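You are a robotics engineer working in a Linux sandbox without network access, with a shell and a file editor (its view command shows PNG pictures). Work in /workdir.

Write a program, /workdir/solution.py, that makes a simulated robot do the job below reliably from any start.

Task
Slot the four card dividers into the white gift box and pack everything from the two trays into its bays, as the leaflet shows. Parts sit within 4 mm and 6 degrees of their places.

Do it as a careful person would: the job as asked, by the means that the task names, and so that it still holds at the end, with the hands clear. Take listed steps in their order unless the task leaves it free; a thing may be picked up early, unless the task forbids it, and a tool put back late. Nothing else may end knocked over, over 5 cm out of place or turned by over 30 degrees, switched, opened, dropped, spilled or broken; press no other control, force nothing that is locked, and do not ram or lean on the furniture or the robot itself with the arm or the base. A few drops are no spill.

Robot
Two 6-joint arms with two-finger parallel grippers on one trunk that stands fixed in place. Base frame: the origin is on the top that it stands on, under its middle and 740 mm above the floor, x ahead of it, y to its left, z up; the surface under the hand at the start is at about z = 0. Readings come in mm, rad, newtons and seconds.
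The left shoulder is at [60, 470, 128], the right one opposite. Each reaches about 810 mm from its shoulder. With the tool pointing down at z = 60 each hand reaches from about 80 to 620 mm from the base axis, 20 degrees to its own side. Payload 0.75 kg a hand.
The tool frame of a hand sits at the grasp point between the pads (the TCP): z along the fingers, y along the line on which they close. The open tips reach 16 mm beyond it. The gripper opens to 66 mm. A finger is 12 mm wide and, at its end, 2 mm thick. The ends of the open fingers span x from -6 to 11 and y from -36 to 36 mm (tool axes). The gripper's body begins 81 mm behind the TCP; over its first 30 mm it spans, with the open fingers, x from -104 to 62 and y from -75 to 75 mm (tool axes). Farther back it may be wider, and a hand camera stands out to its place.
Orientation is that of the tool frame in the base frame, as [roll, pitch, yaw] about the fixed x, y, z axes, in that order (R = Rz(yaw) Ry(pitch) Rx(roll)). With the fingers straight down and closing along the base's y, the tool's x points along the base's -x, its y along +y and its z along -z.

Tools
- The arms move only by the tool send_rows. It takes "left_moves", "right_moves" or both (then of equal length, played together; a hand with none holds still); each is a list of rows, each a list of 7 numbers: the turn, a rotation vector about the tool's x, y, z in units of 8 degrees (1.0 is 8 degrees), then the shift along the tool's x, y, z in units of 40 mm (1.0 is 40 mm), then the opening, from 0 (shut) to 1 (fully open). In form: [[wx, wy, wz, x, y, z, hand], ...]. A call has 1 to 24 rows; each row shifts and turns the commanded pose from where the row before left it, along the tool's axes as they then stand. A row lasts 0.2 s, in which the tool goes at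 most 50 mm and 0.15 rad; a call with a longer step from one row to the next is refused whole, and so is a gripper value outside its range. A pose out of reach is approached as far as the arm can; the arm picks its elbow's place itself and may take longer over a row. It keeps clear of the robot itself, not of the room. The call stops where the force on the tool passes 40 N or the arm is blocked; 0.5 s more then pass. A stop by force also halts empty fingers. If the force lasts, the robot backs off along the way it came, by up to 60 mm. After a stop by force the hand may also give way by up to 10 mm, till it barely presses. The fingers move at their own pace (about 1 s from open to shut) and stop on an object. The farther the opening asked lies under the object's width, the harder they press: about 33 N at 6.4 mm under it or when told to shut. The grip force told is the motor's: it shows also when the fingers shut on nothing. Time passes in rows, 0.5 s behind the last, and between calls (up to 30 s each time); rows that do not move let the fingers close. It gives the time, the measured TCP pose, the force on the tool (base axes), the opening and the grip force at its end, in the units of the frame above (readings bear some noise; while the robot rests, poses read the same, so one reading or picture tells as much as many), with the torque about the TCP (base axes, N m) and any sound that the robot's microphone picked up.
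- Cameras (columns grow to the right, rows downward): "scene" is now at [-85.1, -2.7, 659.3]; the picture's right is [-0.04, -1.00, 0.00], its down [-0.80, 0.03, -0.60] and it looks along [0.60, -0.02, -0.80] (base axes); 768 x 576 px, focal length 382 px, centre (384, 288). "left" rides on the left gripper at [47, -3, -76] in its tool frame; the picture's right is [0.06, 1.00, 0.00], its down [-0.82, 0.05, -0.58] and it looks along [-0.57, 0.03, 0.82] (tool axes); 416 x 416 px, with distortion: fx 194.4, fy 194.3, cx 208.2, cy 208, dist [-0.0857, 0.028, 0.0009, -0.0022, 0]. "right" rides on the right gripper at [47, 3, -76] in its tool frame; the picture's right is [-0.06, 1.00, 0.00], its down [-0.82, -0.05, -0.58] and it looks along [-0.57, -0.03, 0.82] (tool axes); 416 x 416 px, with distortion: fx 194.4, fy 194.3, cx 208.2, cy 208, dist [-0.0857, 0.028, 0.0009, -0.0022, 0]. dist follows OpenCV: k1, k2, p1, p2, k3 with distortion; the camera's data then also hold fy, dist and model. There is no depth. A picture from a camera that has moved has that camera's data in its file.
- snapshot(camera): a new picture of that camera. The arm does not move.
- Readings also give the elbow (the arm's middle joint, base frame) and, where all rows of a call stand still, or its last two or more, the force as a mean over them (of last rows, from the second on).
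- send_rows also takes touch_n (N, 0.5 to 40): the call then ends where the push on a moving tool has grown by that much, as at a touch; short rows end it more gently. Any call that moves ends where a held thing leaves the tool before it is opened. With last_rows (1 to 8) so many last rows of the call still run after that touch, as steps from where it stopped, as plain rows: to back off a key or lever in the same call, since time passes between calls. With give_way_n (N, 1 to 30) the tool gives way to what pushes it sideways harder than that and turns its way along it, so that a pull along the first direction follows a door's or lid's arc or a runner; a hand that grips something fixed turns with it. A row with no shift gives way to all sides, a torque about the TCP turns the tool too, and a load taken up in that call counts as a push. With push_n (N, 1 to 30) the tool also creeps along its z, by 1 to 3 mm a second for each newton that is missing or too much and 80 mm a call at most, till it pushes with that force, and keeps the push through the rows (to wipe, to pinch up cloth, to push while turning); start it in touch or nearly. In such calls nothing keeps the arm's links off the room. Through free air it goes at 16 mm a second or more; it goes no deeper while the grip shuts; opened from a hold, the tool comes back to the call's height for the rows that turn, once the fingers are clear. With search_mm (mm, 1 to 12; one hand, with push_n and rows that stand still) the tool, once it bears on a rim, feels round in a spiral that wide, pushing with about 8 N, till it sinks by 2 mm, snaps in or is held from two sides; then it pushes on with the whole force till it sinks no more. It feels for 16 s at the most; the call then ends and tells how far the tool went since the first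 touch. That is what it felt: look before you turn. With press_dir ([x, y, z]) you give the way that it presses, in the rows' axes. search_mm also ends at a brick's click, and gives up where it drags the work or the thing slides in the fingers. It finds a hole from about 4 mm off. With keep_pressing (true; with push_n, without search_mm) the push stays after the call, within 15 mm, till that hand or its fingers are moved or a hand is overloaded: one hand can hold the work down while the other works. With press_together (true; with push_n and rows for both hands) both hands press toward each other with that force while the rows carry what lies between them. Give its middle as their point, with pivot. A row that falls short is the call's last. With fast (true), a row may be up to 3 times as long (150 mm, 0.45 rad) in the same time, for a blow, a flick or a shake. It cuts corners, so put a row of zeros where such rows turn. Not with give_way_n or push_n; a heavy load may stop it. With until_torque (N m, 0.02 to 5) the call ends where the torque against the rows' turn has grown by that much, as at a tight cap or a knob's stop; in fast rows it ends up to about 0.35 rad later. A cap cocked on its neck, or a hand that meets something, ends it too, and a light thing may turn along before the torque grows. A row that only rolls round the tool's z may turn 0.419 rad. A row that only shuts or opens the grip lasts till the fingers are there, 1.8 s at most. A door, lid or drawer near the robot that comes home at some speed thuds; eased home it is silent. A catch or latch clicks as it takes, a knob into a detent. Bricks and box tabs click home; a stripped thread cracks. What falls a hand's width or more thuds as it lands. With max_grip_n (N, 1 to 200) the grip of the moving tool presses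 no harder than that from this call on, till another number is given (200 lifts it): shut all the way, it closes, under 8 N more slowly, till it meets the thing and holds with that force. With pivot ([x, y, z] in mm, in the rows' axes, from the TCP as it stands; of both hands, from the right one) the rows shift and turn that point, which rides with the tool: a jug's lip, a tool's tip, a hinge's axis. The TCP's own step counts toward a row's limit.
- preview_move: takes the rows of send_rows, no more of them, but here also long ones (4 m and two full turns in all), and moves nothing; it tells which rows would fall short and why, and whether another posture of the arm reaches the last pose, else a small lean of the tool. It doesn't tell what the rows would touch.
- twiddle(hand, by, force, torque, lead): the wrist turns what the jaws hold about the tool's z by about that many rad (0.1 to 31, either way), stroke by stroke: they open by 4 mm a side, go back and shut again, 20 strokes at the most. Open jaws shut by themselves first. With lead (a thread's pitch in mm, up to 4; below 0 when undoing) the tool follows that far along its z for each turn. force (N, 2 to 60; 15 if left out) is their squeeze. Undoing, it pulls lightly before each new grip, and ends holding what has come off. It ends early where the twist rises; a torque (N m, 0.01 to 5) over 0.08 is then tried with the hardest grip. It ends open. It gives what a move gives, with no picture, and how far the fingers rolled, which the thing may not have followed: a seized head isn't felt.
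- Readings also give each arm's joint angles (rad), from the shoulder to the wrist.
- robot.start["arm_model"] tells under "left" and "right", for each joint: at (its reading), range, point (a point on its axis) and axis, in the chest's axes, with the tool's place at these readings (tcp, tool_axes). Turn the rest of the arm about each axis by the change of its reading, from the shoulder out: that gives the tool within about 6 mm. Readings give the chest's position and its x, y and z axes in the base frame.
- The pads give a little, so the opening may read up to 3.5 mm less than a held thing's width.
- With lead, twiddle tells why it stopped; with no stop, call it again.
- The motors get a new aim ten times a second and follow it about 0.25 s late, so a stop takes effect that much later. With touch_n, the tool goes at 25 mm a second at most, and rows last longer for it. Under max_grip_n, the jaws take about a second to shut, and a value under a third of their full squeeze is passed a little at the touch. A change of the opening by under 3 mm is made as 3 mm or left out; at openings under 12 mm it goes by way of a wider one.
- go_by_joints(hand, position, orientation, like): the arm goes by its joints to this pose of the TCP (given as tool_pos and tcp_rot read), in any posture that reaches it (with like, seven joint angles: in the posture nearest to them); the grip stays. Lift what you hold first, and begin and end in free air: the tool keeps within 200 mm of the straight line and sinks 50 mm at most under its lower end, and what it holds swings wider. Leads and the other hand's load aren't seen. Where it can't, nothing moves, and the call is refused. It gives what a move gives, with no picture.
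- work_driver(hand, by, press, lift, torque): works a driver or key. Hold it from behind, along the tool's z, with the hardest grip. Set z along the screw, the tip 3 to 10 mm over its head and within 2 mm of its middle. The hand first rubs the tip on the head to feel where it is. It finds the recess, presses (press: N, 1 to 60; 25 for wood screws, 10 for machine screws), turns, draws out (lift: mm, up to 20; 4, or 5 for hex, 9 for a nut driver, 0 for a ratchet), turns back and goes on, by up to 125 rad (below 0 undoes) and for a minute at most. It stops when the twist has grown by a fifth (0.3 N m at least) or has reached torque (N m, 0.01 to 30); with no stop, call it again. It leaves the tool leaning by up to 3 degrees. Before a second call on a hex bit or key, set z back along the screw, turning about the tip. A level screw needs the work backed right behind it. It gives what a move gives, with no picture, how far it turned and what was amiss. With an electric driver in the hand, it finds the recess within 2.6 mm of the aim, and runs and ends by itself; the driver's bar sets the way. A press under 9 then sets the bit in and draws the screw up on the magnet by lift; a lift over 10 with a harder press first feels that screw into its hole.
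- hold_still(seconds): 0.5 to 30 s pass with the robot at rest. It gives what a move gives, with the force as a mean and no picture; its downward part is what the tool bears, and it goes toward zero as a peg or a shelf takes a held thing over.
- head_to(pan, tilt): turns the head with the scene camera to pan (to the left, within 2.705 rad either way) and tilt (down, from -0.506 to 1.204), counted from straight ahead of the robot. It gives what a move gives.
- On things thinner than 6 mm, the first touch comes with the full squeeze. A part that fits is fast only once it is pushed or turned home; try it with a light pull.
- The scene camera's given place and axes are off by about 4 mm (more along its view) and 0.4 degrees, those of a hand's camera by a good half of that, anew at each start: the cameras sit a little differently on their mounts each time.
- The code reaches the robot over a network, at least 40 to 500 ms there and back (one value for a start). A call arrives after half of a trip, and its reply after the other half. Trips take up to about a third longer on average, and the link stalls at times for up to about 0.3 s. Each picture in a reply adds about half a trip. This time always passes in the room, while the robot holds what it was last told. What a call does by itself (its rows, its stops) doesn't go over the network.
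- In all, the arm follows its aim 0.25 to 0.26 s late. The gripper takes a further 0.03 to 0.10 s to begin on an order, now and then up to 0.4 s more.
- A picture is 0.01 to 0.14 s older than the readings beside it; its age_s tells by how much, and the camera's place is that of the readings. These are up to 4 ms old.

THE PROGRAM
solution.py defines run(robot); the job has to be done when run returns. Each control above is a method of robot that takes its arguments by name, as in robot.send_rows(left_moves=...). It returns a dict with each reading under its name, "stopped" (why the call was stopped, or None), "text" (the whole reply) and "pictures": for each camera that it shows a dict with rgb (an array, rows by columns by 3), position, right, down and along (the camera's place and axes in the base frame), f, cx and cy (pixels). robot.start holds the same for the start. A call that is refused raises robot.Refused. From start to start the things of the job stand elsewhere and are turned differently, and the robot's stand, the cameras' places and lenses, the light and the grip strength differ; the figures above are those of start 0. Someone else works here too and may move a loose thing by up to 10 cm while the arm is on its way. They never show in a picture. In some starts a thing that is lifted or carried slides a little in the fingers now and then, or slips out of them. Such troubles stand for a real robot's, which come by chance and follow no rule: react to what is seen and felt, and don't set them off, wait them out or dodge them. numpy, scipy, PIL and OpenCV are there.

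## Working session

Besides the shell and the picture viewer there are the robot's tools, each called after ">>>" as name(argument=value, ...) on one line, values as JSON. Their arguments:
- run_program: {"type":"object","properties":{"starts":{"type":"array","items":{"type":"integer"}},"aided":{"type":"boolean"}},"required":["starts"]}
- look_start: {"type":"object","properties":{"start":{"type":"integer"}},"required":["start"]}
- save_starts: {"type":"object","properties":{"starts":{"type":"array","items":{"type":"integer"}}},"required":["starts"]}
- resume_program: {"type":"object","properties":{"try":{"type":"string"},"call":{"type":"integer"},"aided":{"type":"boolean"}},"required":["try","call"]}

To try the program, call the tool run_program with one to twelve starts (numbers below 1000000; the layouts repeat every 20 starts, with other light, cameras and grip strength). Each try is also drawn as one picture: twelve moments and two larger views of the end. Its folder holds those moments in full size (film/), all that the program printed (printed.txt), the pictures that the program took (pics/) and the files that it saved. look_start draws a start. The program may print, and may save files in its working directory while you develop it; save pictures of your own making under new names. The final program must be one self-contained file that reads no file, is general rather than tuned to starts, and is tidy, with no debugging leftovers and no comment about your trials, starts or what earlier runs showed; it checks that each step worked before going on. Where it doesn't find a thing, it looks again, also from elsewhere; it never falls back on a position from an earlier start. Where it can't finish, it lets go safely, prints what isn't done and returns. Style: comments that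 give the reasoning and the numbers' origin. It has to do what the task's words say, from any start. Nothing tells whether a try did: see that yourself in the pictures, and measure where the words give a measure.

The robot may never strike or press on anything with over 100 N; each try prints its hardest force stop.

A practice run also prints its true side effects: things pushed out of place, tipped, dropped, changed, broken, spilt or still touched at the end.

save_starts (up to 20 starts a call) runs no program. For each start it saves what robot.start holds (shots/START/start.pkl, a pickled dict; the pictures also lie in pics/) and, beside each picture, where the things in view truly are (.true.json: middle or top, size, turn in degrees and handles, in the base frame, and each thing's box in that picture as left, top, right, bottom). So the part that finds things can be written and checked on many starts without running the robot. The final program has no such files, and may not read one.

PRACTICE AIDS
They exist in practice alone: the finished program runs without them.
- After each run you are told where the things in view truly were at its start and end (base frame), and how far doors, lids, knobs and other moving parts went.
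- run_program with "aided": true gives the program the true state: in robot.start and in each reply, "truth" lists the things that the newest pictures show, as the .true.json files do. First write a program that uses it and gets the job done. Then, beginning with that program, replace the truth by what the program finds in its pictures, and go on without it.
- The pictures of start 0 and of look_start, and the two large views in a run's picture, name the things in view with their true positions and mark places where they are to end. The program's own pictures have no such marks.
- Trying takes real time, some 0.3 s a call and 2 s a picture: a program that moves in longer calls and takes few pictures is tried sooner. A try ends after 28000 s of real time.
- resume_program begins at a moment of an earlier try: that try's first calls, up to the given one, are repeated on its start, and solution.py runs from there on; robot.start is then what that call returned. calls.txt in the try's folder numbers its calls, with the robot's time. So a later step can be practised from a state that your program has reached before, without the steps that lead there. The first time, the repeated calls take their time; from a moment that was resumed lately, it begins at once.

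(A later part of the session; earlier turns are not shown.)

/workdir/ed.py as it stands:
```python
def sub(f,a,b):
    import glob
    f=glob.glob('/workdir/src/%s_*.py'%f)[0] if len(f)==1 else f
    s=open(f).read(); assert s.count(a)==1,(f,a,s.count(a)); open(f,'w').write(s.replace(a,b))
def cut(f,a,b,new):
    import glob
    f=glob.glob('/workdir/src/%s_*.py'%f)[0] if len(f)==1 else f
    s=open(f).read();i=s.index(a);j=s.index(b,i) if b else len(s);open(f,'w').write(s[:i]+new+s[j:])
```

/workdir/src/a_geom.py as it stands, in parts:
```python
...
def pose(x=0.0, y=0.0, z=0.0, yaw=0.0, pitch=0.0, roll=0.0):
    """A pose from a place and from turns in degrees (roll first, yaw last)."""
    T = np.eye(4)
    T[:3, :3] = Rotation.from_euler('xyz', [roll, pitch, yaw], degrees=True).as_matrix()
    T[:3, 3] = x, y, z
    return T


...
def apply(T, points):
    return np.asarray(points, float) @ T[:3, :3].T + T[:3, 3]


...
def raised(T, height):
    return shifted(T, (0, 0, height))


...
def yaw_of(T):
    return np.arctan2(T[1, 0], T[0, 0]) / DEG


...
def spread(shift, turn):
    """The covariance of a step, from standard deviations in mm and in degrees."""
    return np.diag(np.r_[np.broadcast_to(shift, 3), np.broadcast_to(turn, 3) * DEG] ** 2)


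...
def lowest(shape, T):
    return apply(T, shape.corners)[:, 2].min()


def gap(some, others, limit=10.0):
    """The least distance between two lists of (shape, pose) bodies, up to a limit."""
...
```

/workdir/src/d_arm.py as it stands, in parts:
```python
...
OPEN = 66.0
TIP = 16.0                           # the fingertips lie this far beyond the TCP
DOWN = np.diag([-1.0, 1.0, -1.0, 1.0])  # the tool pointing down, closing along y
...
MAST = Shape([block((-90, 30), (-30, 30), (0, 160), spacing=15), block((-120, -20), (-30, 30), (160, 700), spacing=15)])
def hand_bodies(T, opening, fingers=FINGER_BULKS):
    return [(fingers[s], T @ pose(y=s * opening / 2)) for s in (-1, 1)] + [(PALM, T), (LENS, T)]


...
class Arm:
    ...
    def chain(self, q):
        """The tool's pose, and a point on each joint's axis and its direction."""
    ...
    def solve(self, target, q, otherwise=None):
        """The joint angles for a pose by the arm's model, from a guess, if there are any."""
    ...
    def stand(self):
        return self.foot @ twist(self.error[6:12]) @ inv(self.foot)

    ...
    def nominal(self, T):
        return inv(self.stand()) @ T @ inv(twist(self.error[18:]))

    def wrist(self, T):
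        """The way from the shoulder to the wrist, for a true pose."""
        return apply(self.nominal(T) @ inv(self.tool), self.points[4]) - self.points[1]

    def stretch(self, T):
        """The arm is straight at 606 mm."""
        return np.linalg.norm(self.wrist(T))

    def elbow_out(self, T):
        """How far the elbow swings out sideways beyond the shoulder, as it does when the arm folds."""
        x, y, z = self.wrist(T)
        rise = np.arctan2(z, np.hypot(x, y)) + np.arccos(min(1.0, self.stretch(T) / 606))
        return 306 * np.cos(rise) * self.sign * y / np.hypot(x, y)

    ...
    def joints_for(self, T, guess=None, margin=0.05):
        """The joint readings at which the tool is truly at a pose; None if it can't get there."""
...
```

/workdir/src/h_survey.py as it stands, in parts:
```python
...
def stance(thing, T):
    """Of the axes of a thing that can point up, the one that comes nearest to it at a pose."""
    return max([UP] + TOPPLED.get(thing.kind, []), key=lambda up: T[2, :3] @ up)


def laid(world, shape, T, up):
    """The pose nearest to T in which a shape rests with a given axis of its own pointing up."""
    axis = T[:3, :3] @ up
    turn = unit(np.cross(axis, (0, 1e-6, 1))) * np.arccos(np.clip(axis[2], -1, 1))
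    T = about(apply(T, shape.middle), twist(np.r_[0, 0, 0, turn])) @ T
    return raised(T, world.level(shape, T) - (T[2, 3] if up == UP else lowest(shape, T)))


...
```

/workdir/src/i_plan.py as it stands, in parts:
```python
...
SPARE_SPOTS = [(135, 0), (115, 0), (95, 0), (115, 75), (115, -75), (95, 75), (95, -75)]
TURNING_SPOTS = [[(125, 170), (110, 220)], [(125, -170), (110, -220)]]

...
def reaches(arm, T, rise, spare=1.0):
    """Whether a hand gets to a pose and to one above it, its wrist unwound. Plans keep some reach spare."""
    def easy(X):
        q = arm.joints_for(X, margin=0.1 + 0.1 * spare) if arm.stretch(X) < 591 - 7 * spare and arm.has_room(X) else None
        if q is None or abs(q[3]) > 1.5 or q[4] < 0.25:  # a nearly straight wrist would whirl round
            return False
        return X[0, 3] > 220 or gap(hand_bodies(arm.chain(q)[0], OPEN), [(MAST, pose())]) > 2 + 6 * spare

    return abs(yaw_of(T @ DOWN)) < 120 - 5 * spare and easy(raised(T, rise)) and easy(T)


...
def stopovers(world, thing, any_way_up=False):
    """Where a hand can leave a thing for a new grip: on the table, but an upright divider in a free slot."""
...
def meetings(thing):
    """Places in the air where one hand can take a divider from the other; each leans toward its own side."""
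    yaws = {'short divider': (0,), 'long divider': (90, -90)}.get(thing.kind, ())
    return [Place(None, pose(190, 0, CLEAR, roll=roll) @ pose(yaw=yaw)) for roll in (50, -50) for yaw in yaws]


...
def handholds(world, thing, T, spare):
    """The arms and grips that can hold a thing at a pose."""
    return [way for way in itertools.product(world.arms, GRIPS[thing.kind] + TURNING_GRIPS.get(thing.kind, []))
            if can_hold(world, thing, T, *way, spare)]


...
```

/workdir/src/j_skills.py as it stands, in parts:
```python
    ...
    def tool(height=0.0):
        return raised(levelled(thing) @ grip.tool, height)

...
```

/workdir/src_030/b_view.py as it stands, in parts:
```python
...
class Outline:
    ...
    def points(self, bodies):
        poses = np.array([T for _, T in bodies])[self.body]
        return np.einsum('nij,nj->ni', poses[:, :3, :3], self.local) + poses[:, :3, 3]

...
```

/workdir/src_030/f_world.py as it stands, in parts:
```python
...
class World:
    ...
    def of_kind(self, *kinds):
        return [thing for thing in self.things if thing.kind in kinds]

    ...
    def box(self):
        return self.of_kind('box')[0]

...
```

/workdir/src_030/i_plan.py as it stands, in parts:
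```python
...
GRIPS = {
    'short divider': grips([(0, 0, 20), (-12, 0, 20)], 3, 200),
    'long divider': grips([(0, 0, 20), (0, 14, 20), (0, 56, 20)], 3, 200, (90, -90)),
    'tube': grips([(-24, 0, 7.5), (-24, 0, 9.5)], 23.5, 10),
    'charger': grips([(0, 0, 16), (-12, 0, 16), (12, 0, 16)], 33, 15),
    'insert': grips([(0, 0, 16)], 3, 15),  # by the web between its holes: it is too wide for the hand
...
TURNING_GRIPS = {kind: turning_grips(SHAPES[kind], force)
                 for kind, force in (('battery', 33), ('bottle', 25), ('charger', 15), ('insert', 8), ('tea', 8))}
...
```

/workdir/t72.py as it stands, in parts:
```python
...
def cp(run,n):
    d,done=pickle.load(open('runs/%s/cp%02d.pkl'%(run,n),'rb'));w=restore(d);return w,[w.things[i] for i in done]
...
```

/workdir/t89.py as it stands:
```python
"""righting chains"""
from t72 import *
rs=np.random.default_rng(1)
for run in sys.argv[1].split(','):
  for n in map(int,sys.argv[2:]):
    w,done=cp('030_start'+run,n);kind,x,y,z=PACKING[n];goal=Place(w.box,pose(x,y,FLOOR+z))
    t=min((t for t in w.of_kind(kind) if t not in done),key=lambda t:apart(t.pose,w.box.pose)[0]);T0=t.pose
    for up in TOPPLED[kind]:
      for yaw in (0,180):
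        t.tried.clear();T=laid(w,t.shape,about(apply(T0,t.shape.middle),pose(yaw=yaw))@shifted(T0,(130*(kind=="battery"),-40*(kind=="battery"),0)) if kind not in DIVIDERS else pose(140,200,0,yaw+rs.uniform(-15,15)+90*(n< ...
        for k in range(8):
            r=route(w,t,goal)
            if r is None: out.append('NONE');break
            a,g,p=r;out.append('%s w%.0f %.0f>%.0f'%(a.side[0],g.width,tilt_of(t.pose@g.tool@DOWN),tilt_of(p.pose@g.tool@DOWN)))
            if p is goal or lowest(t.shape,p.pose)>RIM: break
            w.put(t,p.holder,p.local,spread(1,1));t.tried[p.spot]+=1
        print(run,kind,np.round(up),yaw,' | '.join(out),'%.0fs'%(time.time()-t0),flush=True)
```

```bash
cd /workdir && export OMP_NUM_THREADS=1 OPENBLAS_NUM_THREADS=1 && cat lk.py | head -30; cat build.py; cat > t90.py <<'EOF'
from t72 import *
w,done=cp('030_start32',4);t=[t for t in w.of_kind('tube')][0];G=GRIPS['tube']+TURNING_GRIPS[t.kind]
def nm(g):
    i=G.index(g)
    if i<len(GRIPS['tube']): return 'top%d'%i
    i-=len(GRIPS['tube'])
    return '%d/%d'%(-230+5*(i//2),i%2) if i<114 else 'crimp%d'%(i%2)
t0=time.time()
for p in stopovers(w,t,True):
    hs=handholds(w,t,p.pose,12)
    print(np.round(stance(t,p.pose)),apply(p.pose,t.shape.middle).round(),'x',p.pose[:3,0].round(1),'z',p.pose[:3,2].round(1),' '.join(a.side[0]+nm(g) for a,g in hs if not nm(g).startswith('top')))
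print(time.time()-t0)
EOF
timeout 500 python3 t90.py | cut -c1-260
```

```text
"""lk.py run looks... : overlay montage"""
from dev import *
import dev
def load(run,n):
    d=pickle.loads(np.load(f'{run}/look{n:03d}.npz')['d'].tobytes());d['pic']['rgb']=cv2.imdecode(d['pic']['rgb'],1);return d
_s=open('/workdir/shim.py').read();exec(_s[_s.index('def state'):_s.index('_look=')]);CALLS=[0]
if __name__=='__main__':
    run=glob.glob('runs/'+sys.argv[1]+'*'+sys.argv[2])[0];ims=[];sc=float(sys.argv[3])
    for n in sys.argv[4:]:
        raw=n.endswith('r');n=int(n.rstrip('r'));d=load(run,n);v=View(d['pic'])
        im=overlay(v,None if raw else d['uv'],d['fit'],2,rot=d['arm'] is not None,crop=None if d['arm'] else (130,130,650,450)).copy()
        im=cv2.resize(im,None,fx=sc/2,fy=sc/2,interpolation=cv2.INTER_AREA);cv2.putText(im,str(n),(5,20),0,0.7,(255,255,0),2);ims.append(im)
    save(ims,max(1,min(len(ims),int(1400//max(i.shape[1] for i in ims)))))
import sys,glob
src=''.join(open(f).read() for f in sorted(glob.glob('/workdir/src/[a-z]_*.py')))
for f in sys.argv[1:]: src+='\n\n'+open(f).read()
open('/workdir/solution.py','w').write(src)
compile(src,'solution.py','exec')
[0 0 1] [135.   0.  14.] x [1. 0. 0.] z [0. 0. 1.] l-15/0 l-10/0 l-5/0 l0/0 l5/0 l10/0 l15/0 l20/0 r-5/0 r0/0 r5/0 r10/0 r15/0 r20/0
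[0 0 1] [125. 170.  14.] x [1. 0. 0.] z [0. 0. 1.] l-35/0 l-30/0 l-25/0 l-20/0 l-15/0 l-10/0 l-5/0 l0/0 l5/0 l10/0 l15/0 l20/0 l25/0
[0 0 1] [ 125. -170.   14.] x [1. 0. 0.] z [0. 0. 1.] r-30/0 r-25/0 r-20/0 r-15/0 r-10/0 r-5/0 r0/0 r5/0 r10/0 r15/0
[0 0 1] [135.   0.  14.] x [0.7 0.7 0. ] z [0. 0. 1.] l-5/0 l0/0 l5/0 l10/0 l15/0 r5/0 r10/0 r15/0
[0 0 1] [125. 170.  14.] x [0.7 0.7 0. ] z [0. 0. 1.] l-35/0 l-30/0 l-25/0 l-20/0 l-15/0 l-10/0 l-5/0 l0/0 l5/0 l10/0 l15/0 l20/0 l25/0 l30/0 r-35/0
[0 0 1] [ 125. -170.   14.] x [0.7 0.7 0. ] z [0. 0. 1.] r-45/0 r-40/0 r-35/0 r-30/0 r-25/0 r-20/0 r-15/0 r-10/0 r-5/0 r0/0 r5/0 r10/0 r15/0
[0 0 1] [135.   0.  14.] x [0. 1. 0.] z [0. 0. 1.] l-20/1 l-15/1 l-10/1 l-5/1 l0/1 l5/1 l10/1 l15/1 l20/1 l25/1 l30/0 l30/1 r-30/0 r-25/0 r-20/0 r-15/0 r-10/0 r-5/0 r0/0 r5/0 r10/0 r15/0 r20/0
[0 0 1] [125. 170.  14.] x [0. 1. 0.] z [0. 0. 1.] l-50/1 l-45/1 l-40/1 l-35/1 l-30/1 l-25/1 l-20/1 l-15/1 l-10/1 l-5/1 l0/1 l5/1 l10/1 l15/1 l20/0 l20/1 r-45/0 r-40/0 r-35/0 r-30/0 r-25/0
[0 0 1] [ 125. -170.   14.] x [0. 1. 0.] z [0. 0. 1.] l25/1 l30/1 l35/1 l40/1 r-25/0 r-20/0 r-15/0 r-10/0 r-5/0 r0/0 r5/0 r10/0 r15/0 r20/0 r25/0 r30/0 r35/0 r40/0
[0 0 1] [135.   0.  14.] x [-0.7  0.7  0. ] z [0. 0. 1.] l-25/1 l-20/1 l-15/1 l-10/1 l-5/1 l0/1 l5/1 l10/1 l15/1 l20/1 r-25/1 r-20/1 r-15/1 r-10/1 r-5/1 r0/1 r5/1
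[0 0 1] [125. 170.  14.] x [-0.7  0.7  0. ] z [0. 0. 1.] l-20/1 l-15/1 l-10/1 l-5/1 l0/1 l5/1 l10/1 l15/1 l20/1 l25/1 l30/1 l35/1
[0 0 1] [ 125. -170.   14.] x [-0.7  0.7  0. ] z [0. 0. 1.] r-40/1 r-35/1 r-30/1 r-25/1 r-20/1 r-15/1 r-10/1 r-5/1 r0/1 r5/1 r10/1 r15/1 r20/1 r25/1 r30/1
[0 0 1] [135.   0.  14.] x [-1.  0.  0.] z [0. 0. 1.] l-30/1 l-25/1 l-20/1 l-15/1 l-10/1 l-5/1 l0/1 l5/1 l10/1 l15/1 l20/1 r-30/1 r-25/1 r-20/1 r-15/1 r-10/1 r-5/1 r0/1 r5/1 r10/1 r15/1
[0 0 1] [125. 170.  14.] x [-1.  0.  0.] z [0. 0. 1.] l-35/1 l-30/1 l-25/1 l-20/1 l-15/1 l-10/1 l-5/1 l0/1 l5/1 l10/1 l15/1 l20/1 l25/1 l30/1 l35/1 l40/1
[0 0 1] [ 125. -170.   14.] x [-1.  0.  0.] z [0. 0. 1.] r-20/1 r-15/1 r-10/1 r-5/1 r0/1 r5/1 r10/1 r15/1 r20/1 r25/1 r30/1 r35/1
[0 0 1] [135.  -0.  14.] x [-0.7 -0.7  0. ] z [0. 0. 1.] l-25/1 l-20/1 l-15/1 l-10/1 l-5/1 l0/1 l5/1 l10/1 l15/1 r-25/1 r-20/1 r-15/1 r-10/1 r-5/1 r0/1 r5/1
[0 0 1] [125. 170.  14.] x [-0.7 -0.7  0. ] z [0. 0. 1.] l-35/1 l-30/1 l-25/1 l-20/1 l-15/1 l-10/1 l-5/1 l0/1 l5/1 l10/1 l15/1 l20/1 l25/1 l30/1 l35/1
[0 0 1] [ 125. -170.   14.] x [-0.7 -0.7  0. ] z [0. 0. 1.] r-20/1 r-15/1 r-10/1 r-5/1 r0/1 r5/1 r10/1 r15/1 r20/1 r25/1 r30/1 r35/1
[0 0 1] [135.  -0.  14.] x [-0. -1.  0.] z [0. 0. 1.] l-35/0 l-30/0 l-25/0 l-20/0 l-15/0 l-10/0 l-5/0 l0/0 l5/0 l10/0 l15/0 l20/0 r-20/1 r-15/1 r-10/1 r-5/1 r0/1 r5/1 r10/1 r15/1 r20/1 r25/1
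[0 0 1] [125. 170.  14.] x [-0. -1.  0.] z [0. 0. 1.] l-30/0 l-30/1 l-25/0 l-25/1 l-20/0 l-15/0 l-10/0 l-5/0 l0/0 l5/0 l10/0 l15/0 l20/0 l25/0 l30/0 l35/0 l40/0 r25/1 r30/1 r35/1
[0 0 1] [ 125. -170.   14.] x [-0. -1.  0.] z [0. 0. 1.] l-45/0 l-40/0 l-35/0 l-30/0 l-25/0 r-40/1 r-35/1 r-30/1 r-25/1 r-20/1 r-15/1 r-10/1 r-5/1 r0/1 r5/1 r10/1 r15/1
[0 0 1] [115.  -0.  14.] x [ 0.7 -0.7  0. ] z [0. 0. 1.] l5/0 l10/0 l15/0
[0 0 1] [125. 170.  14.] x [ 0.7 -0.7  0. ] z [0. 0. 1.] l-45/0 l-40/0 l-35/0 l-30/0 l-25/0 l-20/0 l-15/0 l-10/0 l-5/0 l0/0 l5/0 l10/0 l15/0 l20/0
[0 0 1] [ 125. -170.   14.] x [ 0.7 -0.7  0. ] z [0. 0. 1.] l-35/0 r-35/0 r-30/0 r-25/0 r-20/0 r-15/0 r-10/0 r-5/0 r0/0 r5/0 r10/0 r15/0 r20/0 r25/0 r30/0
[ 1.  0. -0.] [135.  -0.  55.] x [-0.1  0.   1. ] z [-1.  -0.  -0.1] l-230/0 lcrimp1 r-230/0 rcrimp0
[ 1.  0. -0.] [125. 170.  55.] x [-0.1  0.   1. ] z [-1.  -0.  -0.1] l-230/0 l50/0 lcrimp1
[ 1.  0. -0.] [ 125. -170.   55.] x [-0.1  0.   1. ] z [-1.  -0.  -0.1] rcrimp0
[ 1.  0. -0.] [135.   0.  55.] x [-0.1 -0.1  1. ] z [-0.7 -0.7 -0.1] lcrimp1 rcrimp1
[ 1.  0. -0.] [125. 170.  55.] x [-0.1 -0.1  1. ] z [-0.7 -0.7 -0.1] l-230/0 l50/0 lcrimp1 r50/0
[ 1.  0. -0.] [ 125. -170.   55.] x [-0.1 -0.1  1. ] z [-0.7 -0.7 -0.1] r45/0 r50/0 rcrimp1
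[ 1.  0. -0.] [135.   0.  55.] x [-0.  -0.1  1. ] z [-0.  -1.  -0.1] lcrimp1 rcrimp1
[ 1.  0. -0.] [125. 170.  55.] x [-0.  -0.1  1. ] z [-0.  -1.  -0.1] l50/1 lcrimp1 r50/0
[ 1.  0. -0.] [ 125. -170.   55.] x [-0.  -0.1  1. ] z [-0.  -1.  -0.1] l-230/1 l-225/1 r-230/0 r-225/0 rcrimp1
[ 1.  0. -0.] [135.   0.  55.] x [ 0.1 -0.1  1. ] z [ 0.7 -0.7 -0.1] lcrimp1 rcrimp1
[ 1.  0. -0.] [125. 170.  55.] x [ 0.1 -0.1  1. ] z [ 0.7 -0.7 -0.1] l-230/1 l-225/1 lcrimp1
[ 1.  0. -0.] [ 125. -170.   55.] x [ 0.1 -0.1  1. ] z [ 0.7 -0.7 -0.1] r45/1 r50/1 rcrimp1
[ 1.  0. -0.] [135.   0.  55.] x [0.1 0.  1. ] z [ 1.  -0.  -0.1] l50/1 lcrimp0 r50/1 rcrimp1
[ 1.  0. -0.] [125. 170.  55.] x [0.1 0.  1. ] z [ 1.  -0.  -0.1] l50/1 lcrimp0
[ 1.  0. -0.] [ 125. -170.   55.] x [0.1 0.  1. ] z [ 1.  -0.  -0.1] rcrimp1
[ 1.  0. -0.] [135.  -0.  55.] x [0.1 0.1 1. ] z [ 0.7  0.7 -0.1] lcrimp0 rcrimp0
[ 1.  0. -0.] [125. 170.  55.] x [0.1 0.1 1. ] z [ 0.7  0.7 -0.1] l-230/1 l50/1 lcrimp0
[ 1.  0. -0.] [ 125. -170.   55.] x [0.1 0.1 1. ] z [ 0.7  0.7 -0.1] r-230/1 r-225/1 rcrimp0
[ 1.  0. -0.] [135.  -0.  55.] x [0.  0.1 1. ] z [ 0.   1.  -0.1] lcrimp0 rcrimp0
[ 1.  0. -0.] [125. 170.  55.] x [0.  0.1 1. ] z [ 0.   1.  -0.1] l-230/0 lcrimp0 r-230/1
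[ 1.  0. -0.] [ 125. -170.   55.] x [0.  0.1 1. ] z [ 0.   1.  -0.1] l45/0 l50/0 r40/1 r45/1 r50/1 rcrimp0
[ 1.  0. -0.] [135.  -0.  55.] x [-0.1  0.1  1. ] z [-0.7  0.7 -0.1] lcrimp0 rcrimp0
[ 1.  0. -0.] [125. 170.  55.] x [-0.1  0.1  1. ] z [-0.7  0.7 -0.1] l45/0 l50/0 lcrimp0
[ 1.  0. -0.] [ 125. -170.   55.] x [-0.1  0.1  1. ] z [-0.7  0.7 -0.1] l50/0 r-230/0 r-225/0 rcrimp0
[-0.  0. -1.] [135.  -0.   6.] x [-1.   0.  -0.2] z [ 0.2 -0.  -1. ] l-200/0 l-195/0 l-190/0 l-185/0 l-180/0 l-175/0 l-170/0 l-165/0 l-160/0 l-155/0 l-150/0 r-195/0 r-190/0 r-185/0 r-180/0 r-175/0 r-170/0 r-165/0 r-160/0 r-155/0 r-150/0
[-0.  0. -1.] [125. 170.   6.] x [-1.   0.  -0.2] z [ 0.2 -0.  -1. ] l-220/0 l-215/0 l-210/0 l-205/0 l-200/0 l-195/0 l-190/0 l-185/0 l-180/0 l-175/0 l-170/0 l-165/0 l-160/0 l-155/0 l-150/0 l-145/0
[-0.  0. -1.] [ 125. -170.    6.] x [-1.   0.  -0.2] z [ 0.2 -0.  -1. ] r-215/0 r-210/0 r-205/0 r-200/0 r-195/0 r-190/0 r-185/0 r-180/0 r-175/0 r-170/0 r-165/0 r-160/0
[-0.  0. -1.] [135.   0.   6.] x [-0.7 -0.7 -0.2] z [ 0.1  0.1 -1. ] l-195/0 l-190/0 l-185/0 l-180/0 l-175/0 l-170/0 l-165/0 l-160/0 r-185/0 r-180/0 r-175/0 r-170/0 r-165/0 r-160/0
[-0.  0. -1.] [125. 170.   6.] x [-0.7 -0.7 -0.2] z [ 0.1  0.1 -1. ] l-215/0 l-210/0 l-205/0 l-200/0 l-195/0 l-190/0 l-185/0 l-180/0 l-175/0 l-170/0 l-165/0 l-160/0 l-155/0 l-150/0
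[-0.  0. -1.] [ 125. -170.    6.] x [-0.7 -0.7 -0.2] z [ 0.1  0.1 -1. ] r-215/0 r-210/0 r-205/0 r-200/0 r-195/0 r-190/0 r-185/0 r-180/0 r-175/0 r-170/0 r-165/0 r-160/0
[-0.  0. -1.] [135.   0.   6.] x [-0.  -1.  -0.2] z [ 0.   0.2 -1. ] l-200/1 l-195/1 l-190/1 l-185/1 l-180/1 l-175/1 l-170/1 l-165/1 l-160/1 l-155/1 l-150/1 l-145/1 r-205/0 r-200/0 r-195/0 r-190/0 r-185/0 r-180/0 r-175/0 r-170/0 r-165/0 r-160/0
[-0.  0. -1.] [125. 170.   6.] x [-0.  -1.  -0.2] z [ 0.   0.2 -1. ] l-220/1 l-215/1 l-210/1 l-205/1 l-200/1 l-195/1 l-190/1 l-185/1 l-180/1 l-175/1 l-170/1 l-165/1 l-160/1 l-155/0 l-155/1 l-150/0 l-150/1 r-215/0 r-210/0 r-205/0
[-0.  0. -1.] [ 125. -170.    6.] x [-0.  -1.  -0.2] z [ 0.   0.2 -1. ] l-155/1 l-150/1 l-145/1 l-140/1 l-135/1 r-195/0 r-190/0 r-185/0 r-180/0 r-175/0 r-170/0 r-165/0 r-160/0 r-155/0 r-150/0 r-145/0 r-140/0
[-0.  0. -1.] [115.   0.   6.] x [ 0.7 -0.7 -0.2] z [-0.1  0.1 -1. ] l-190/1 l-185/1
[-0.  0. -1.] [125. 170.   6.] x [ 0.7 -0.7 -0.2] z [-0.1  0.1 -1. ] l-200/1 l-195/1 l-190/1 l-185/1 l-180/1 l-175/1 l-170/1 l-165/1 l-160/1 l-155/1 l-150/1 l-145/1 l-140/1 l-135/1
[-0.  0. -1.] [ 125. -170.    6.] x [ 0.7 -0.7 -0.2] z [-0.1  0.1 -1. ] l-145/1 r-205/1 r-200/1 r-195/1 r-190/1 r-185/1 r-180/1 r-175/1 r-170/1 r-165/1 r-160/1 r-155/1 r-150/1 r-145/1
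[-0.  0. -1.] [135.   0.   6.] x [ 1.   0.  -0.2] z [-0.2 -0.  -1. ] l-200/1 l-195/1 l-190/1 l-185/1 l-180/1 l-175/1 l-170/1 l-165/1 r-200/1 r-195/1 r-190/1 r-185/1 r-180/1 r-175/1
[-0.  0. -1.] [125. 170.   6.] x [ 1.   0.  -0.2] z [-0.2 -0.  -1. ] l-205/1 l-200/1 l-195/1 l-190/1 l-185/1 l-180/1 l-175/1 l-170/1 l-165/1 l-160/1 l-155/1 l-150/1 l-145/1
[-0.  0. -1.] [ 125. -170.    6.] x [ 1.   0.  -0.2] z [-0.2 -0.  -1. ] r-190/1 r-185/1 r-180/1 r-175/1 r-170/1 r-165/1 r-160/1 r-155/1 r-150/1
[-0.  0. -1.] [135.  -0.   6.] x [ 0.7  0.7 -0.2] z [-0.1 -0.1 -1. ] l-190/1 l-185/1 l-180/1 l-175/1 r-190/1 r-185/1
[-0.  0. -1.] [125. 170.   6.] x [ 0.7  0.7 -0.2] z [-0.1 -0.1 -1. ] l-210/1 l-205/1 l-200/1 l-195/1 l-190/1 l-185/1 l-180/1 l-175/1 l-170/1 l-165/1 l-160/1 l-155/1 l-150/1 l-145/1 r-145/1
[-0.  0. -1.] [ 125. -170.    6.] x [ 0.7  0.7 -0.2] z [-0.1 -0.1 -1. ] r-190/1 r-185/1 r-180/1 r-175/1 r-170/1 r-165/1 r-160/1 r-155/1 r-150/1 r-145/1 r-140/1 r-135/1
[-0.  0. -1.] [135.  -0.   6.] x [ 0.   1.  -0.2] z [-0.  -0.2 -1. ] l-210/0 l-210/1 l-205/0 l-200/0 l-195/0 l-190/0 l-185/0 l-180/0 l-175/0 l-170/0 l-165/0 l-160/0 r-200/1 r-195/1 r-190/1 r-185/1 r-180/1 r-175/1 r-170/1 r-165/1 r-160/1 r-155/1 r-150/1
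[-0.  0. -1.] [125. 170.   6.] x [ 0.   1.  -0.2] z [-0.  -0.2 -1. ] l-200/0 l-200/1 l-195/0 l-190/0 l-185/0 l-180/0 l-175/0 l-170/0 l-165/0 l-160/0 l-155/0 l-150/0 l-145/0 l-140/0 l-135/0 l-130/0 r-155/1 r-150/1 r-145/1 r-140/1 r-135/1
[-0.  0. -1.] [ 125. -170.    6.] x [ 0.   1.  -0.2] z [-0.  -0.2 -1. ] l-220/0 l-215/0 l-210/0 l-205/0 r-220/1 r-215/1 r-210/1 r-205/1 r-200/1 r-195/1 r-190/1 r-185/1 r-180/1 r-175/1 r-170/1 r-165/1 r-160/1 r-155/1
[-0.  0. -1.] [135.  -0.   6.] x [-0.7  0.7 -0.2] z [ 0.1 -0.1 -1. ] l-200/0 l-195/0 l-190/0 l-185/0 l-180/0 l-175/0 l-170/0 l-165/0 l-160/0 l-155/0 r-185/0 r-180/0 r-175/0 r-170/0 r-165/0 r-160/0 r-155/0
[-0.  0. -1.] [125. 170.   6.] x [-0.7  0.7 -0.2] z [ 0.1 -0.1 -1. ] l-215/0 l-210/0 l-205/0 l-200/0 l-195/0 l-190/0 l-185/0 l-180/0 l-175/0 l-170/0 l-165/0 l-160/0
[-0.  0. -1.] [ 125. -170.    6.] x [-0.7  0.7 -0.2] z [ 0.1 -0.1 -1. ] r-210/0 r-205/0 r-200/0 r-195/0 r-190/0 r-185/0 r-180/0 r-175/0 r-170/0 r-165/0 r-160/0 r-155/0 r-150/0 r-145/0 r-140/0
10.870381593704224
```

```bash
cd /workdir && export OMP_NUM_THREADS=1 OPENBLAS_NUM_THREADS=1 && cat > t90.py <<'EOF'
from t72 import *
w,done=cp('030_start32',4);arm=w.arms[0]
print(arm.limits.round(2).tolist(), np.linalg.norm(arm.points[4]-arm.tool[:3,3]))
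def why(X):
    if arm.stretch(X)>=584: return 'S'
    x,y,z=arm.wrist(X)
    if arm.elbow_out(X)>=70: return 'E'
    if x<=-70: return 'x'
    if arm.sign*y>=80: return 'y'
    if z<=0: return 'z'
    q=arm.joints_for(X,margin=0.2)
    if q is None:
        q=arm.solve(arm.nominal(X),arm.q)
        return 'N' if q is None else str(int(np.argmax((q<arm.limits[:,0]+.2)|(q>arm.limits[:,1]-.2))))
    if abs(q[3])>1.5: return 'r'
    if q[4]<.25: return 'w'
    if gap(hand_bodies(arm.chain(q)[0], OPEN), [(MAST, pose())])<=8: return 'M'
    return '.'
for spot in (125,170),(110,220),(130,120),(150,260),(60,200):
  for yaw in range(-105,106,30):
    s=''
    for lean in range(-60,61,5):
        T=pose(*spot,12,yaw,lean)@DOWN@pose(z=3-TIP);c=why(T);c=why(raised(T,90)).upper() if c=='.' else c
        if c=='.' and min(lowest(*b) for b in hand_bodies(T,43))<1: c='T'
        s+=c
    print(spot,'%4d'%yaw,s)
EOF
timeout 500 python3 t90.py | cut -c1-260
```

```text
[[-3.05, 3.05], [-1.82, 1.22], [0.03, 3.11], [-3.05, 3.05], [-1.83, 2.2], [-3.05, 3.05]] 199.7190526714965
(125, 170) -105 z55555555555555555555555z
(125, 170)  -75 z3333rw...............44z
(125, 170)  -45 z0rr..................T4z
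(125, 170)  -15 xxxx..................TTz
(125, 170)   15 xxxx..................TTz
(125, 170)   45 zMMMM.................TTz
(125, 170)   75 z555550000..........rrrrz
(125, 170)  105 z555555555555555555w5553z
(110, 220) -105 z25555555555555555555555z
(110, 220)  -75 z2222rwEEE............TTz
(110, 220)  -45 x0rrEEEEE.............TTz
(110, 220)  -15 xxxxx.................TTz
(110, 220)   15 xxxxx.................TTz
(110, 220)   45 x0....................TTz
(110, 220)   75 z5555555000.....EEEEErrrz
(110, 220)  105 z555555555555555555r0222z
(130, 120) -105 z55555555555555555555555z
(130, 120)  -75 z3330ww..............444z
(130, 120)  -45 zrrr..................44z
(130, 120)  -15 xxxx..................TTz
(130, 120)   15 xxxxM.................TTz
(130, 120)   45 zMMMMM................TTz
(130, 120)   75 z000000000..........rrrrz
(130, 120)  105 z45555555555555555550555z
(150, 260) -105 z55555555555555555555555z
(150, 260)  -75 z22222wEEEE...........TTz
(150, 260)  -45 z2222EEEEEE...........TTz
(150, 260)  -15 xx..EEEEEE............TTz
(150, 260)   15 xx....................TTz
(150, 260)   45 z0....................TTz
(150, 260)   75 z5550000.......EEEEE..TTz
(150, 260)  105 z555555555555550EEw22222z
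(60, 200) -105 z22555555555555555555555z
(60, 200)  -75 z22rrEEEE.............T0z
(60, 200)  -45 xxxxxxx...............TTz
(60, 200)  -15 xxxxxxxx..............TTz
(60, 200)   15 xxxxxxxx..............TTz
(60, 200)   45 xxxxxxx...............TTz
(60, 200)   75 z55555555555500.EEEErr22z
(60, 200)  105 z55555555555555555555w22z
```

```bash
cd /workdir && export OMP_NUM_THREADS=1 OPENBLAS_NUM_THREADS=1 && python3 - <<'EOF'
from ed import *
sub('i',"TURNING_SPOTS = [[(125, 170), (110, 220)], [(125, -170), (110, -220)]]","TURNING_SPOTS = [[(110, 220), (125, 170)], [(110, -220), (125, -170)]]")
EOF
(timeout 560 python3 t89.py 32 4 > o1.txt 2>&1 &) ; timeout 560 python3 t89.py 32 3 0 > o2.txt 2>&1; sleep 60; cat o1.txt o2.txt
```

```text
32 tube [ 1.  0. -0.] 0 r w5 0>0 | l w25 50>45 | l w24 0>0 9s
32 tube [ 1.  0. -0.] 180 r w5 0>0 | l w25 50>45 | l w24 0>0 9s
32 tube [-0.  0. -1.] 0 r w25 0>0 | r w25 45>50 | r w5 0>0 | r w25 50>45 | l w24 0>0 24s
32 long divider [1 0 0] 0 l w36 0>40 0s
32 long divider [1 0 0] 180 NONE 2s
32 long divider [-1  0  0] 0 l w36 0>40 0s
32 long divider [-1  0  0] 180 l w36 0>40 0s
32 short divider [0 1 0] 0 l w36 0>40 0s
32 short divider [0 1 0] 180 l w36 0>40 0s
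32 short divider [ 0 -1  0] 0 l w36 0>0 | r w36 0>40 1s
32 short divider [ 0 -1  0] 180 l w36 0>0 | r w36 0>40 1s
```

```bash
cd /workdir && export OMP_NUM_THREADS=1 OPENBLAS_NUM_THREADS=1 && cat > t90.py <<'EOF'
from t72 import *
w,done=cp('030_start32',3);t=w.of_kind('long divider')[0];G=TURNING_GRIPS[t.kind]
f=lambda hs:' '.join(a.side[0]+str(G.index(g)) for a,g in hs if g in G and G.index(g)%4==3)
print(w.box.pose[:2,3])
for p in meetings(t): print('meet',f(handholds(w,t,p.pose,12)))
T=laid(w,t.shape,pose(140,200,0,195),(1,0,0));w.stand(t,T,spread(1,1));print('first',f(handholds(w,t,T,0)))
for p in stopovers(w,t,True): print(stance(t,p.pose),apply(p.pose,t.shape.middle).round(),p.pose[:3,2].round(1),f(handholds(w,t,p.pose,12)))
EOF
timeout 500 python3 t90.py | cut -c1-200
```

```text
[310.44 -50.92]
meet l7 l23 l39 l55
meet l11 l27 l43 l59
meet r15 r31 r47 r63
meet r3 r19 r35 r51
first l3 l19 l35 l51
(1, 0, 0) [135.  -0.   2.] [-1. -0.  0.] l7 l23 l39 l55 r3 r19 r35 r51
(1, 0, 0) [110. 220.   2.] [-1. -0.  0.] l7 l23 l39
(1, 0, 0) [ 110. -220.    2.] [-1. -0.  0.] r3 r19 r51
(1, 0, 0) [135.  -0.   2.] [ 1. -0.  0.] l3 l19 l35 l51 r7 r23 r39 r55
(1, 0, 0) [110. 220.   2.] [ 1. -0.  0.] l3 l19 l51
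(1, 0, 0) [ 110. -220.    2.] [ 1. -0.  0.] r7 r39
(-1, 0, 0) [135.   0.   2.] [ 1. -0.  0.] l15 l31 l47 l63 r11 r27 r43 r59
(-1, 0, 0) [110. 220.   2.] [ 1. -0.  0.] l15 l31 l47
(-1, 0, 0) [ 110. -220.    2.] [ 1. -0.  0.] r11 r27 r59
(-1, 0, 0) [135.   0.   2.] [-1. -0.  0.] l11 l27 l43 l59 r15 r31 r47 r63
(-1, 0, 0) [110. 220.   2.] [-1. -0.  0.] l11 l27 l59
(-1, 0, 0) [ 110. -220.    2.] [-1. -0.  0.] r15 r47
```

```bash
cd /workdir && export OMP_NUM_THREADS=1 OPENBLAS_NUM_THREADS=1 && python3 - <<'EOF'
from ed import *
sub('i',"TURNING_SPOTS = [[(110, 220), (125, 170)], [(110, -220), (125, -170)]]","TURNING_SPOTS = [[(110, 220 * side), (125, 170 * side), (55, 200 * side)] for side in (1, -1)]")
EOF
timeout 560 python3 t89.py 32 3; sed -n 1,400p shim.py | cut -c1-220
```

```text
32 long divider [1 0 0] 0 l w36 0>40 0s
32 long divider [1 0 0] 180 NONE 3s
32 long divider [-1  0  0] 0 l w36 0>40 0s
32 long divider [-1  0  0] 180 l w36 0>40 0s
# ---- development shim
import pickle, time, traceback, functools
np.set_printoptions(precision=1, suppress=True, linewidth=200)
LOG=open('log.txt','w');CALLS=[0];NOW=[0.0];LOOKS=[];TRUTH=[None];RIG=[None]
def log(*a): print('[%d %.0fs]'%(CALLS[0],NOW[0]),*a,file=LOG,flush=True)
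class Counting:
    def __init__(s,r): s.r=r;s.start=r.start;s.Refused=r.Refused
    def __getattr__(s,n):
        f=getattr(s.r,n)
        def g(**k):
            CALLS[0]+=1;r=f(**k);NOW[0]=r.get('t',NOW[0])
            if n=='snapshot': TRUTH[0]=r.get('truth')
            if n!='snapshot' and not r.get('stopped') is None: log('STOPPED',r['stopped'])
            if r.get('heard'): log('SOUND',r['heard'])
            return r
        return g
def state(w,full=False):
    d=dict(arms=[{k:(v.copy() if hasattr(v,'copy') else v) for k,v in vars(a).items()} for a in w.arms],head=w.head.copy(),
      things=[dict({k:v for k,v in vars(t).items() if k not in('shape','holder','tried')},grip=t.grip and dict(vars(t.grip)),holder=None if t.holder is None else t.holder.side if isinstance(t.holder,Arm) else w.things.in
      tints={None if k is None else k.side:v for k,v in w.tints.items()},calls=CALLS[0])
    d['doubt']=w.doubt.copy() if full else np.zeros(0)
    return d
def restore(d):
    w=World.__new__(World);w.arms=[]
    for v in d['arms']:
        a=Arm.__new__(Arm);vars(a).update({k:(x.copy() if hasattr(x,'copy') else x) for k,x in v.items()});w.arms.append(a)
    side={a.side:a for a in w.arms};w.head=d['head'];w.doubt=d['doubt'].copy();w.things=[]
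    for v in d['things']:
        t=Thing(v['kind'],v['at']);vars(t).update(v);w.things.append(t)
        if t.grip: t.grip=Grip(**t.grip)
    for t in w.things: t.holder=side[t.holder] if isinstance(t.holder,str) else None if t.holder is None else w.things[t.holder]
    for t in w.of_kind('tray'):
        if t.pose[1,3]>0: t.shape=SHAPES['tray with rack']
    w.tints={side.get(k):v for k,v in d['tints'].items()}
    return w
def st6(T): return step_of(T)*[1,1,1,1/DEG,1/DEG,1/DEG]
_look=World.look;_agree=agreement;LAST={}
def agreement(view,outline,fit,number):
    if len(set(outline.body))>1: LAST.update(uv=outline.uv,fit=fit)
    return _agree(view,outline,fit,number)
def look(self,picture,arm,*a,**k):
    before=state(self,True);c0=self.camera(arm)[0].copy();v=_look(self,picture,arm,*a,**k);n=len(LOOKS);LOOKS.append(0)
    log('look',n,arm.side if arm else 'scene','fit %.2f innov %.1f %.2f'%(v.fit,*apart(c0,v.T)),' '.join('%s:%.2f'%(t.kind[:5],t.match) for t in self.things if t.points>25 and t.match<0.2)[:70])
    pic=dict(picture,rgb=cv2.imencode('.png',np.asarray(picture['rgb']))[1])
    np.savez_compressed('look%03d.npz'%n,d=np.frombuffer(pickle.dumps(dict(before=before,after=state(self),pic=pic,arm=arm.side if arm else None,uv=LAST.get('uv'),fit=LAST.get('fit'),truth=TRUTH[0])),np.uint8))
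    return v
World.look=look
NAMES={'box':'white gift box','insert':'bottle insert','bottle':'gift bottle','battery':'spare battery','charger':'travel charger','tube':'cream gift tube','cable':'coiled cable','tea':'tea carton'}
def true_off(w,thing):
    """true middle and believed middle in the box frame"""
    tr=TRUTH[0]
    if not tr: return ''
    tr=tr['things'] if isinstance(tr,dict) else tr
    c=[t for t in tr if t['name']==NAMES.get(thing.kind,thing.kind)];b=[t for t in tr if t['name']=='white gift box']
    if not c: return ''
    t=min(c,key=lambda t:np.linalg.norm(t['centre']-thing.middle));B=w.box.pose
    sh=(b[0]['centre']-w.box.middle)*[1,1,0] if b else 0
    return 'TRUE %s yaw %d tilt %d est %s'%(apply(inv(B),t['centre']-sh),(t['yaw']+(0 if thing.kind=='short divider' else 90)-yaw_of(B)+90)%180-90,t['tilt'],apply(inv(B),thing.middle))
def wrap(owner,name,before=None,after=None):
    f=getattr(owner,name) if owner else globals()[name]
    @functools.wraps(f)
    def g(*a,**k):
        s=before(*a,**k) if before else None
        r=f(*a,**k)
        if after: after(r,s,*a,**k)
        return r
    setattr(owner,name,g) if owner else globals().update({name:g})
_ti=Trouble.__init__
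Trouble.__init__=lambda s,m:(log('TROUBLE',m),_ti(s,m))[1]
wrap(World,'chase',lambda w,v,t,*d:(t.pose,t.match),lambda r,s,w,v,t,*d:r and log('CHASED',t.kind,'from %.2f by'%s[1],st6(inv(s[0])@t.pose)))
wrap(Rig,'follow',None,lambda r,s,rig,a,t,*d,**k:log(' follow',t.kind[:5],'%.2f/%d'%(t.match,t.points),'on %.2f'%(rig.world.support(rig.world.ground(t.middle),100) if rig.world.ground(t.middle) else 1),true_off(rig.world
wrap(None,'seek',lambda w,v,t,*a:(t.pose,t.match),lambda r,s,w,v,t,*a:log('SEEK',t.kind,'%.2f'%s[1],r is not None and st6(inv(s[0])@r)))
wrap(None,'examine',None,lambda r,s,w,v,t,g:log('examine',len(g),'%.2f'%r[0]))
wrap(None,'take',lambda rig,a,t,g:log('== take',t.kind,a.side,t.middle,'grip',g.tool[:3,3],Rotation.from_matrix((t.pose@g.tool@DOWN)[:3,:3]).as_euler('xyz',degrees=True),'w',g.width))
wrap(None,'seat_in_hand',lambda w,a,t,g:log('gripped',a.width,a.squeeze,st6(inv(t.pose@g.tool)@a.pose)))
wrap(Delivery,'plan',None,lambda r,s,d:log('release',st6(d.release),'bottom %.1f'%d.bottom(),'at',d.place.local[:3,3]))
def _insp(r,s,d):
    z=lowest(*d.thing.body);log('inspect z %.1f'%z,'off',st6(inv(d.aim(z)@d.thing.local)@d.thing.pose),'miss %.1f'%d.miss(z),'slid %.1f'%d.slide_since(s),'inhand',st6(d.thing.local@d.thing.grip.tool)[[0,2,4]])
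wrap(Delivery,'inspect',lambda d:d.thing.local,_insp)
wrap(Delivery,'let_go',None,lambda r,s,d:log('PLACED',d.thing.kind,'%.2f/%d'%(d.thing.match,d.thing.points),st6(inv(d.place.pose)@d.thing.pose)))
def _fing(r,s,rig,arm,opening,force=None):
    t=rig.held(arm)
    if TRUTH[0] and t and opening>0: rig.picture(arm);log(' opened',true_off(rig.world,t))
wrap(Rig,'fingers',None,_fing)
def _cp(rig,step,packed):
    n=PACKING.index(step);pickle.dump((state(rig.world,True),[rig.world.things.index(t) for t in packed]),open('cp%02d.pkl'%n,'wb'));log('CHECKPOINT',n)
wrap(None,'pack_step',_cp)
def _fin(r,s,rig):
    w=rig.world;rig.look(None)
    for t in w.things:
        if t.rides_on(w.box): log('FINAL',t.kind,st6(inv(w.box.pose)@t.pose),'%.2f'%t.match)
    pickle.dump(state(w,True),open('final.pkl','wb'))
wrap(None,'finish',None,_fin)
wrap(None,'route',lambda *a:time.process_time(),lambda r,s,*a:log('route %.1f s'%(time.process_time()-s),r and st6(r[2].local)))
wrap(None,'recover',lambda *a:time.process_time(),lambda r,s,rig,t,v:log('RECOVERED',t.kind,'%.0f s'%(time.process_time()-s),t.middle,'yaw %.0f tilt %.0f'%(yaw_of(t.pose),tilt_of(t.pose)),true_off(rig.world,t)))
wrap(None,'ease',lambda rig,t,p:log('== ease',t.kind,st6(inv(p.pose)@t.pose)),lambda r,s,rig,t,p:log('EASED',t.kind,'%.2f/%d'%(t.match,t.points),st6(inv(p.pose)@t.pose)))
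wrap(Rig,'drag',None,lambda r,s,rig,a,sh:log(' drag',sh,'went',r))
def _send(r,s,rig,arm,w,pace=0,force=None,**k):
    if force is not None: log('  force',np.array(force),'tip',apply(arm.pose,(0,0,TIP)))
wrap(Rig,'send',None,_send)
_run=run;RESUME=None;UNTIL=99
def run(robot):
    global take_stock,pack_step,Rig
    if RESUME:
        d,done=pickle.load(open('/workdir/runs/%s/cp%02d.pkl'%RESUME,'rb'));_ps=pack_step;CALLS[0]=d['calls']
        def init(rig,r):
            rig.robot=r;rig.world=restore(d);rig.arms=rig.world.arms;r.start=dict(r.start,pictures=pickle.load(open('/workdir/shots/0/start.pkl','rb'))['pictures'])
        Rig.__init__=init;take_stock=lambda rig:None
        def pack_step(rig,step,packed):
            n=PACKING.index(step)
            if n<RESUME[1]: packed[rig.world.things[done[n]]]=Place(rig.world.box,pose(step[1],step[2],FLOOR+step[3]))
            elif n<UNTIL: _ps(rig,step,packed)
    _run(Counting(robot))
wrap(None,'look_over',lambda *a:log('== look over'))
```

```bash
cd /workdir && export OMP_NUM_THREADS=1 OPENBLAS_NUM_THREADS=1 && timeout 500 python3 t90.py | cut -c1-200 | grep -v "^(-1"
```

```text
[310.44 -50.92]
meet l7 l23 l39 l55
meet l11 l27 l43 l59
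meet r15 r31 r47 r63
meet r3 r19 r35 r51
first l3 l19 l35 l51
(1, 0, 0) [135.  -0.   2.] [-1. -0.  0.] l7 l23 l39 l55 r3 r19 r35 r51
(1, 0, 0) [110. 220.   2.] [-1. -0.  0.] l7 l23 l39
(1, 0, 0) [ 110. -220.    2.] [-1. -0.  0.] r3 r19 r51
(1, 0, 0) [ 55. 200.   2.] [-0.7 -0.7  0. ] l7 l23 l39 l55
(1, 0, 0) [  55. -200.    2.] [-0.7 -0.7  0. ] r7 r23 r39 r55
(1, 0, 0) [ 55. 200.   2.] [-0. -1.  0.] l7 l23 l39 l55
(1, 0, 0) [  55. -200.    2.] [-0. -1.  0.] r7 r23 r39
(1, 0, 0) [ 55. 200.   2.] [ 0.7 -0.7  0. ] l7 l23 l39 l55
(1, 0, 0) [  55. -200.    2.] [ 0.7 -0.7  0. ] r7 r23 r39 r55
(1, 0, 0) [135.  -0.   2.] [ 1. -0.  0.] l3 l19 l35 l51 r7 r23 r39 r55
(1, 0, 0) [110. 220.   2.] [ 1. -0.  0.] l3 l19 l51
(1, 0, 0) [ 110. -220.    2.] [ 1. -0.  0.] r7 r39
(1, 0, 0) [ 55. 200.   2.] [0.7 0.7 0. ] l3 l19 l35 l51
(1, 0, 0) [  55. -200.    2.] [0.7 0.7 0. ] r3 r19 r35 r51
(1, 0, 0) [ 55. 200.   2.] [0. 1. 0.] l3 l19 l51
(1, 0, 0) [  55. -200.    2.] [0. 1. 0.] r3 r19 r51
(1, 0, 0) [ 55. 200.   2.] [-0.7  0.7  0. ] l3 l19 l35 l51
(1, 0, 0) [  55. -200.    2.] [-0.7  0.7  0. ] r3 r19 r35 r51
```

```bash
cd /workdir && export OMP_NUM_THREADS=1 OPENBLAS_NUM_THREADS=1 && python3 - <<'EOF'
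from ed import *
sub('i',"abs(yaw_of(T @ DOWN)) < 120 - 5 * spare","abs(yaw_of(T @ DOWN)) < 150 - 10 * spare")
EOF
timeout 560 python3 t89.py 32 3; cat t77.py; cat fake.py | head -20
```

```text
32 long divider [1 0 0] 0 l w36 0>40 0s
32 long divider [1 0 0] 180 l w36 0>0 | l w36 0>40 2s
32 long divider [-1  0  0] 0 l w36 0>40 0s
32 long divider [-1  0  0] 180 l w36 0>40 0s
"""plans for all steps, from true layouts"""
from t72 import *
for run in sys.argv[1:]:
    w,done=cp(run,0);out=[]
    for n,(kind,x,y,z) in enumerate(PACKING):
        place=Place(w.box,pose(x,y,FLOOR+z));thing=min((t for t in w.of_kind(kind) if t not in done),key=lambda t:apart(t.pose,w.box.pose)[0]);s=kind[:5]
        for leg in range(3):
            goal=centred(w,thing,place);r=route(w,thing,goal)
            if r is None: s+=' NONE';break
            arm,grip,stop=r;s+=' '+arm.side[0]
            if stop is goal:
                c,rel=landing(w,arm,thing,grip,goal.pose,75);s+='%d'%round(lowest(thing.shape,rel))+('r%dp%d'%tuple(st6(rel)[3:5].round()) if tilt_of(rel)>1 else '');break
            s+='(%d,%d)'%stop.spot;w.put(thing,stop.holder,stop.local,spread(1,1))
        w.put(thing,w.box,place.local,spread(1,1));done.append(thing);out.append(s)
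    print(run,st6(w.box.pose)[[0,1,5]].round(),'|'.join(out),flush=True)
"""fake.py start [first last] [event...] : physics-free robot, for logic tests. events: k:move:dx:dy:yaw k:slip k:topple k:box:dx:dy:yaw k:tray:dx:dy:yaw"""
import sys,os,pickle,json,glob,time
S=int(sys.argv[1]);first,last=map(int,sys.argv[2:4]);events=[a.split(':') for a in sys.argv[4:]]
d=f'/workdir/runs/fake_start{S}';os.system(f'rm -rf {d};mkdir -p {d}');os.chdir(d)
src=''.join(open(f).read() for f in sorted(glob.glob('/workdir/src/[a-z]_*.py')))+'\n\n'+open('/workdir/shim.py').read();open('all.py','w').write(src)
exec(compile(src,d+'/all.py','exec'))
_d=open('/workdir/dev.py').read();_N=NAMES;exec(_d[_d.index('NAMES='):]);W0=truth_world(S);NAMES=_N
class Fake:
    class Refused(Exception): pass
    def __init__(s):
        s.start=pickle.load(open(f'/workdir/shots/{S}/start.pkl','rb'));s.arms={k:Arm(k,s.start,0) for k in('left','right')};s.W=W0;s.t=0;s.rays={};s.held={}
        for a in s.arms.values(): a.cmd=a.reading;a.aim=a.q.copy()
        s.box=[w for w in s.W if w[0]=='box'][0];used=[]
        for k,x,y,z in PACKING[:first]:
            w=min((w for w in s.W if w[0]==k and not any(w is u for u in used)),key=lambda w:apart(w[1],s.box[1])[0]);used.append(w)
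        s.pre=list(zip(used,PACKING))
    def reply(s,stopped=None):
        r=dict(stopped=stopped,t=s.t,text='')
        for k,a in s.arms.items():
            a.pose=T=a.chain(a.q)[0];r.update({k+'_tool_pos':T[:3,3].tolist(),k+'_tcp_rot':Rotation.from_matrix(T[:3,:3]).as_euler('xyz').tolist(),k+'_joint angles':np.insert(a.q,2,0).tolist(),k+'_gripper_width':a.width,k+'_gripper_force':10})
```

```bash
cd /workdir && export OMP_NUM_THREADS=1 OPENBLAS_NUM_THREADS=1 && cat t78.py | head -20; grep -h -A40 "is not in the hand" runs/0{25,27,30}_*/log.txt | grep -E "not in the hand|RECOVERED|cannot be found" | sed -E 's/ +/ /g' | cut -c1-110 | awk '{k=$3 $4 $5 $6; if (k!=p) print; p=k}' | head -50
```

```text
import glob,re,collections
takes=collections.Counter();n=0
for f in sorted(glob.glob('runs/0[123]*_start*/log.txt')):
    if '026_' in f: continue
    cur=None;k=0
    for l in open(f):
        if '== take' in l: cur=re.search(r'== take ([a-z ]+?) (left|right)',l);cur=cur and cur[1]
        if ' gripped' in l: takes[cur]+=1;k+=1;g=re.match(r'\[(\d+) (\d+)s',l)
        if 'STOPPED' in l and 'left the tool' in l:
            m=re.match(r'\[(\d+) (\d+)s.*row (\d+)',l);print(f[5:-8],cur,'take#',k,'calls after',int(m[1])-int(g[1]),'s',int(m[2])-int(g[2]),'row',m[3])
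print(sum(takes.values()))
[282 488s] TROUBLE the long divider is not in the hand
[301 558s] RECOVERED long divider 134 s [538. 19.5 1.5] yaw 174 tilt 90 TRUE [-18.7 -13. 54. ] yaw -52 tilt 95
```

```bash
cd /workdir && export OMP_NUM_THREADS=1 OPENBLAS_NUM_THREADS=1 && python3 t78.py; grep -h -A60 "left the tool" runs/0{25,27,30}_*/log.txt | grep -E "RECOVERED|cannot be found" | sed -E 's/ +/ /g' | cut -c1-110 | awk '{k=$3 $4 $5; if (k!=p) print; p=k}' | head -30
```

```text
016_start1 None take# 12 calls after 2 s 4 row 5
016_start1 None take# 19 calls after 1 s 3 row 7
016_start6 None take# 8 calls after 2 s 4 row 4
016_start9 None take# 23 calls after 2 s 4 row 5
016_start9 None take# 24 calls after 1 s 3 row 7
018_start1 battery take# 20 calls after 1 s 3 row 7
021_start6 cotton buds take# 14 calls after 2 s 4 row 6
025_start12 charger take# 9 calls after 1 s 3 row 7
025_start12 towel take# 20 calls after 3 s 8 row 6
027_start28 dental kit take# 13 calls after 74 s 162 row 7
030_start25 cotton buds take# 14 calls after 2 s 5 row 6
030_start31 charger take# 8 calls after 3 s 7 row 10
030_start33 battery take# 24 calls after 2 s 4 row 5
030_start36 tube take# 6 calls after 3 s 6 row 6
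1140
[777 1576s] RECOVERED cotton buds 21 s [ 268.7 -190. 57.7] yaw -1 tilt 0 
[478 811s] RECOVERED charger 2 s [253. 69.4 12. ] yaw -87 tilt 0 
[398 685s] TROUBLE the tube cannot be found
[454 893s] RECOVERED tube 17 s [385.1 -69.7 62.1] yaw -93 tilt 8 TRUE [ 95.4 -182.9 10.6] yaw -25 tilt 159 est
```

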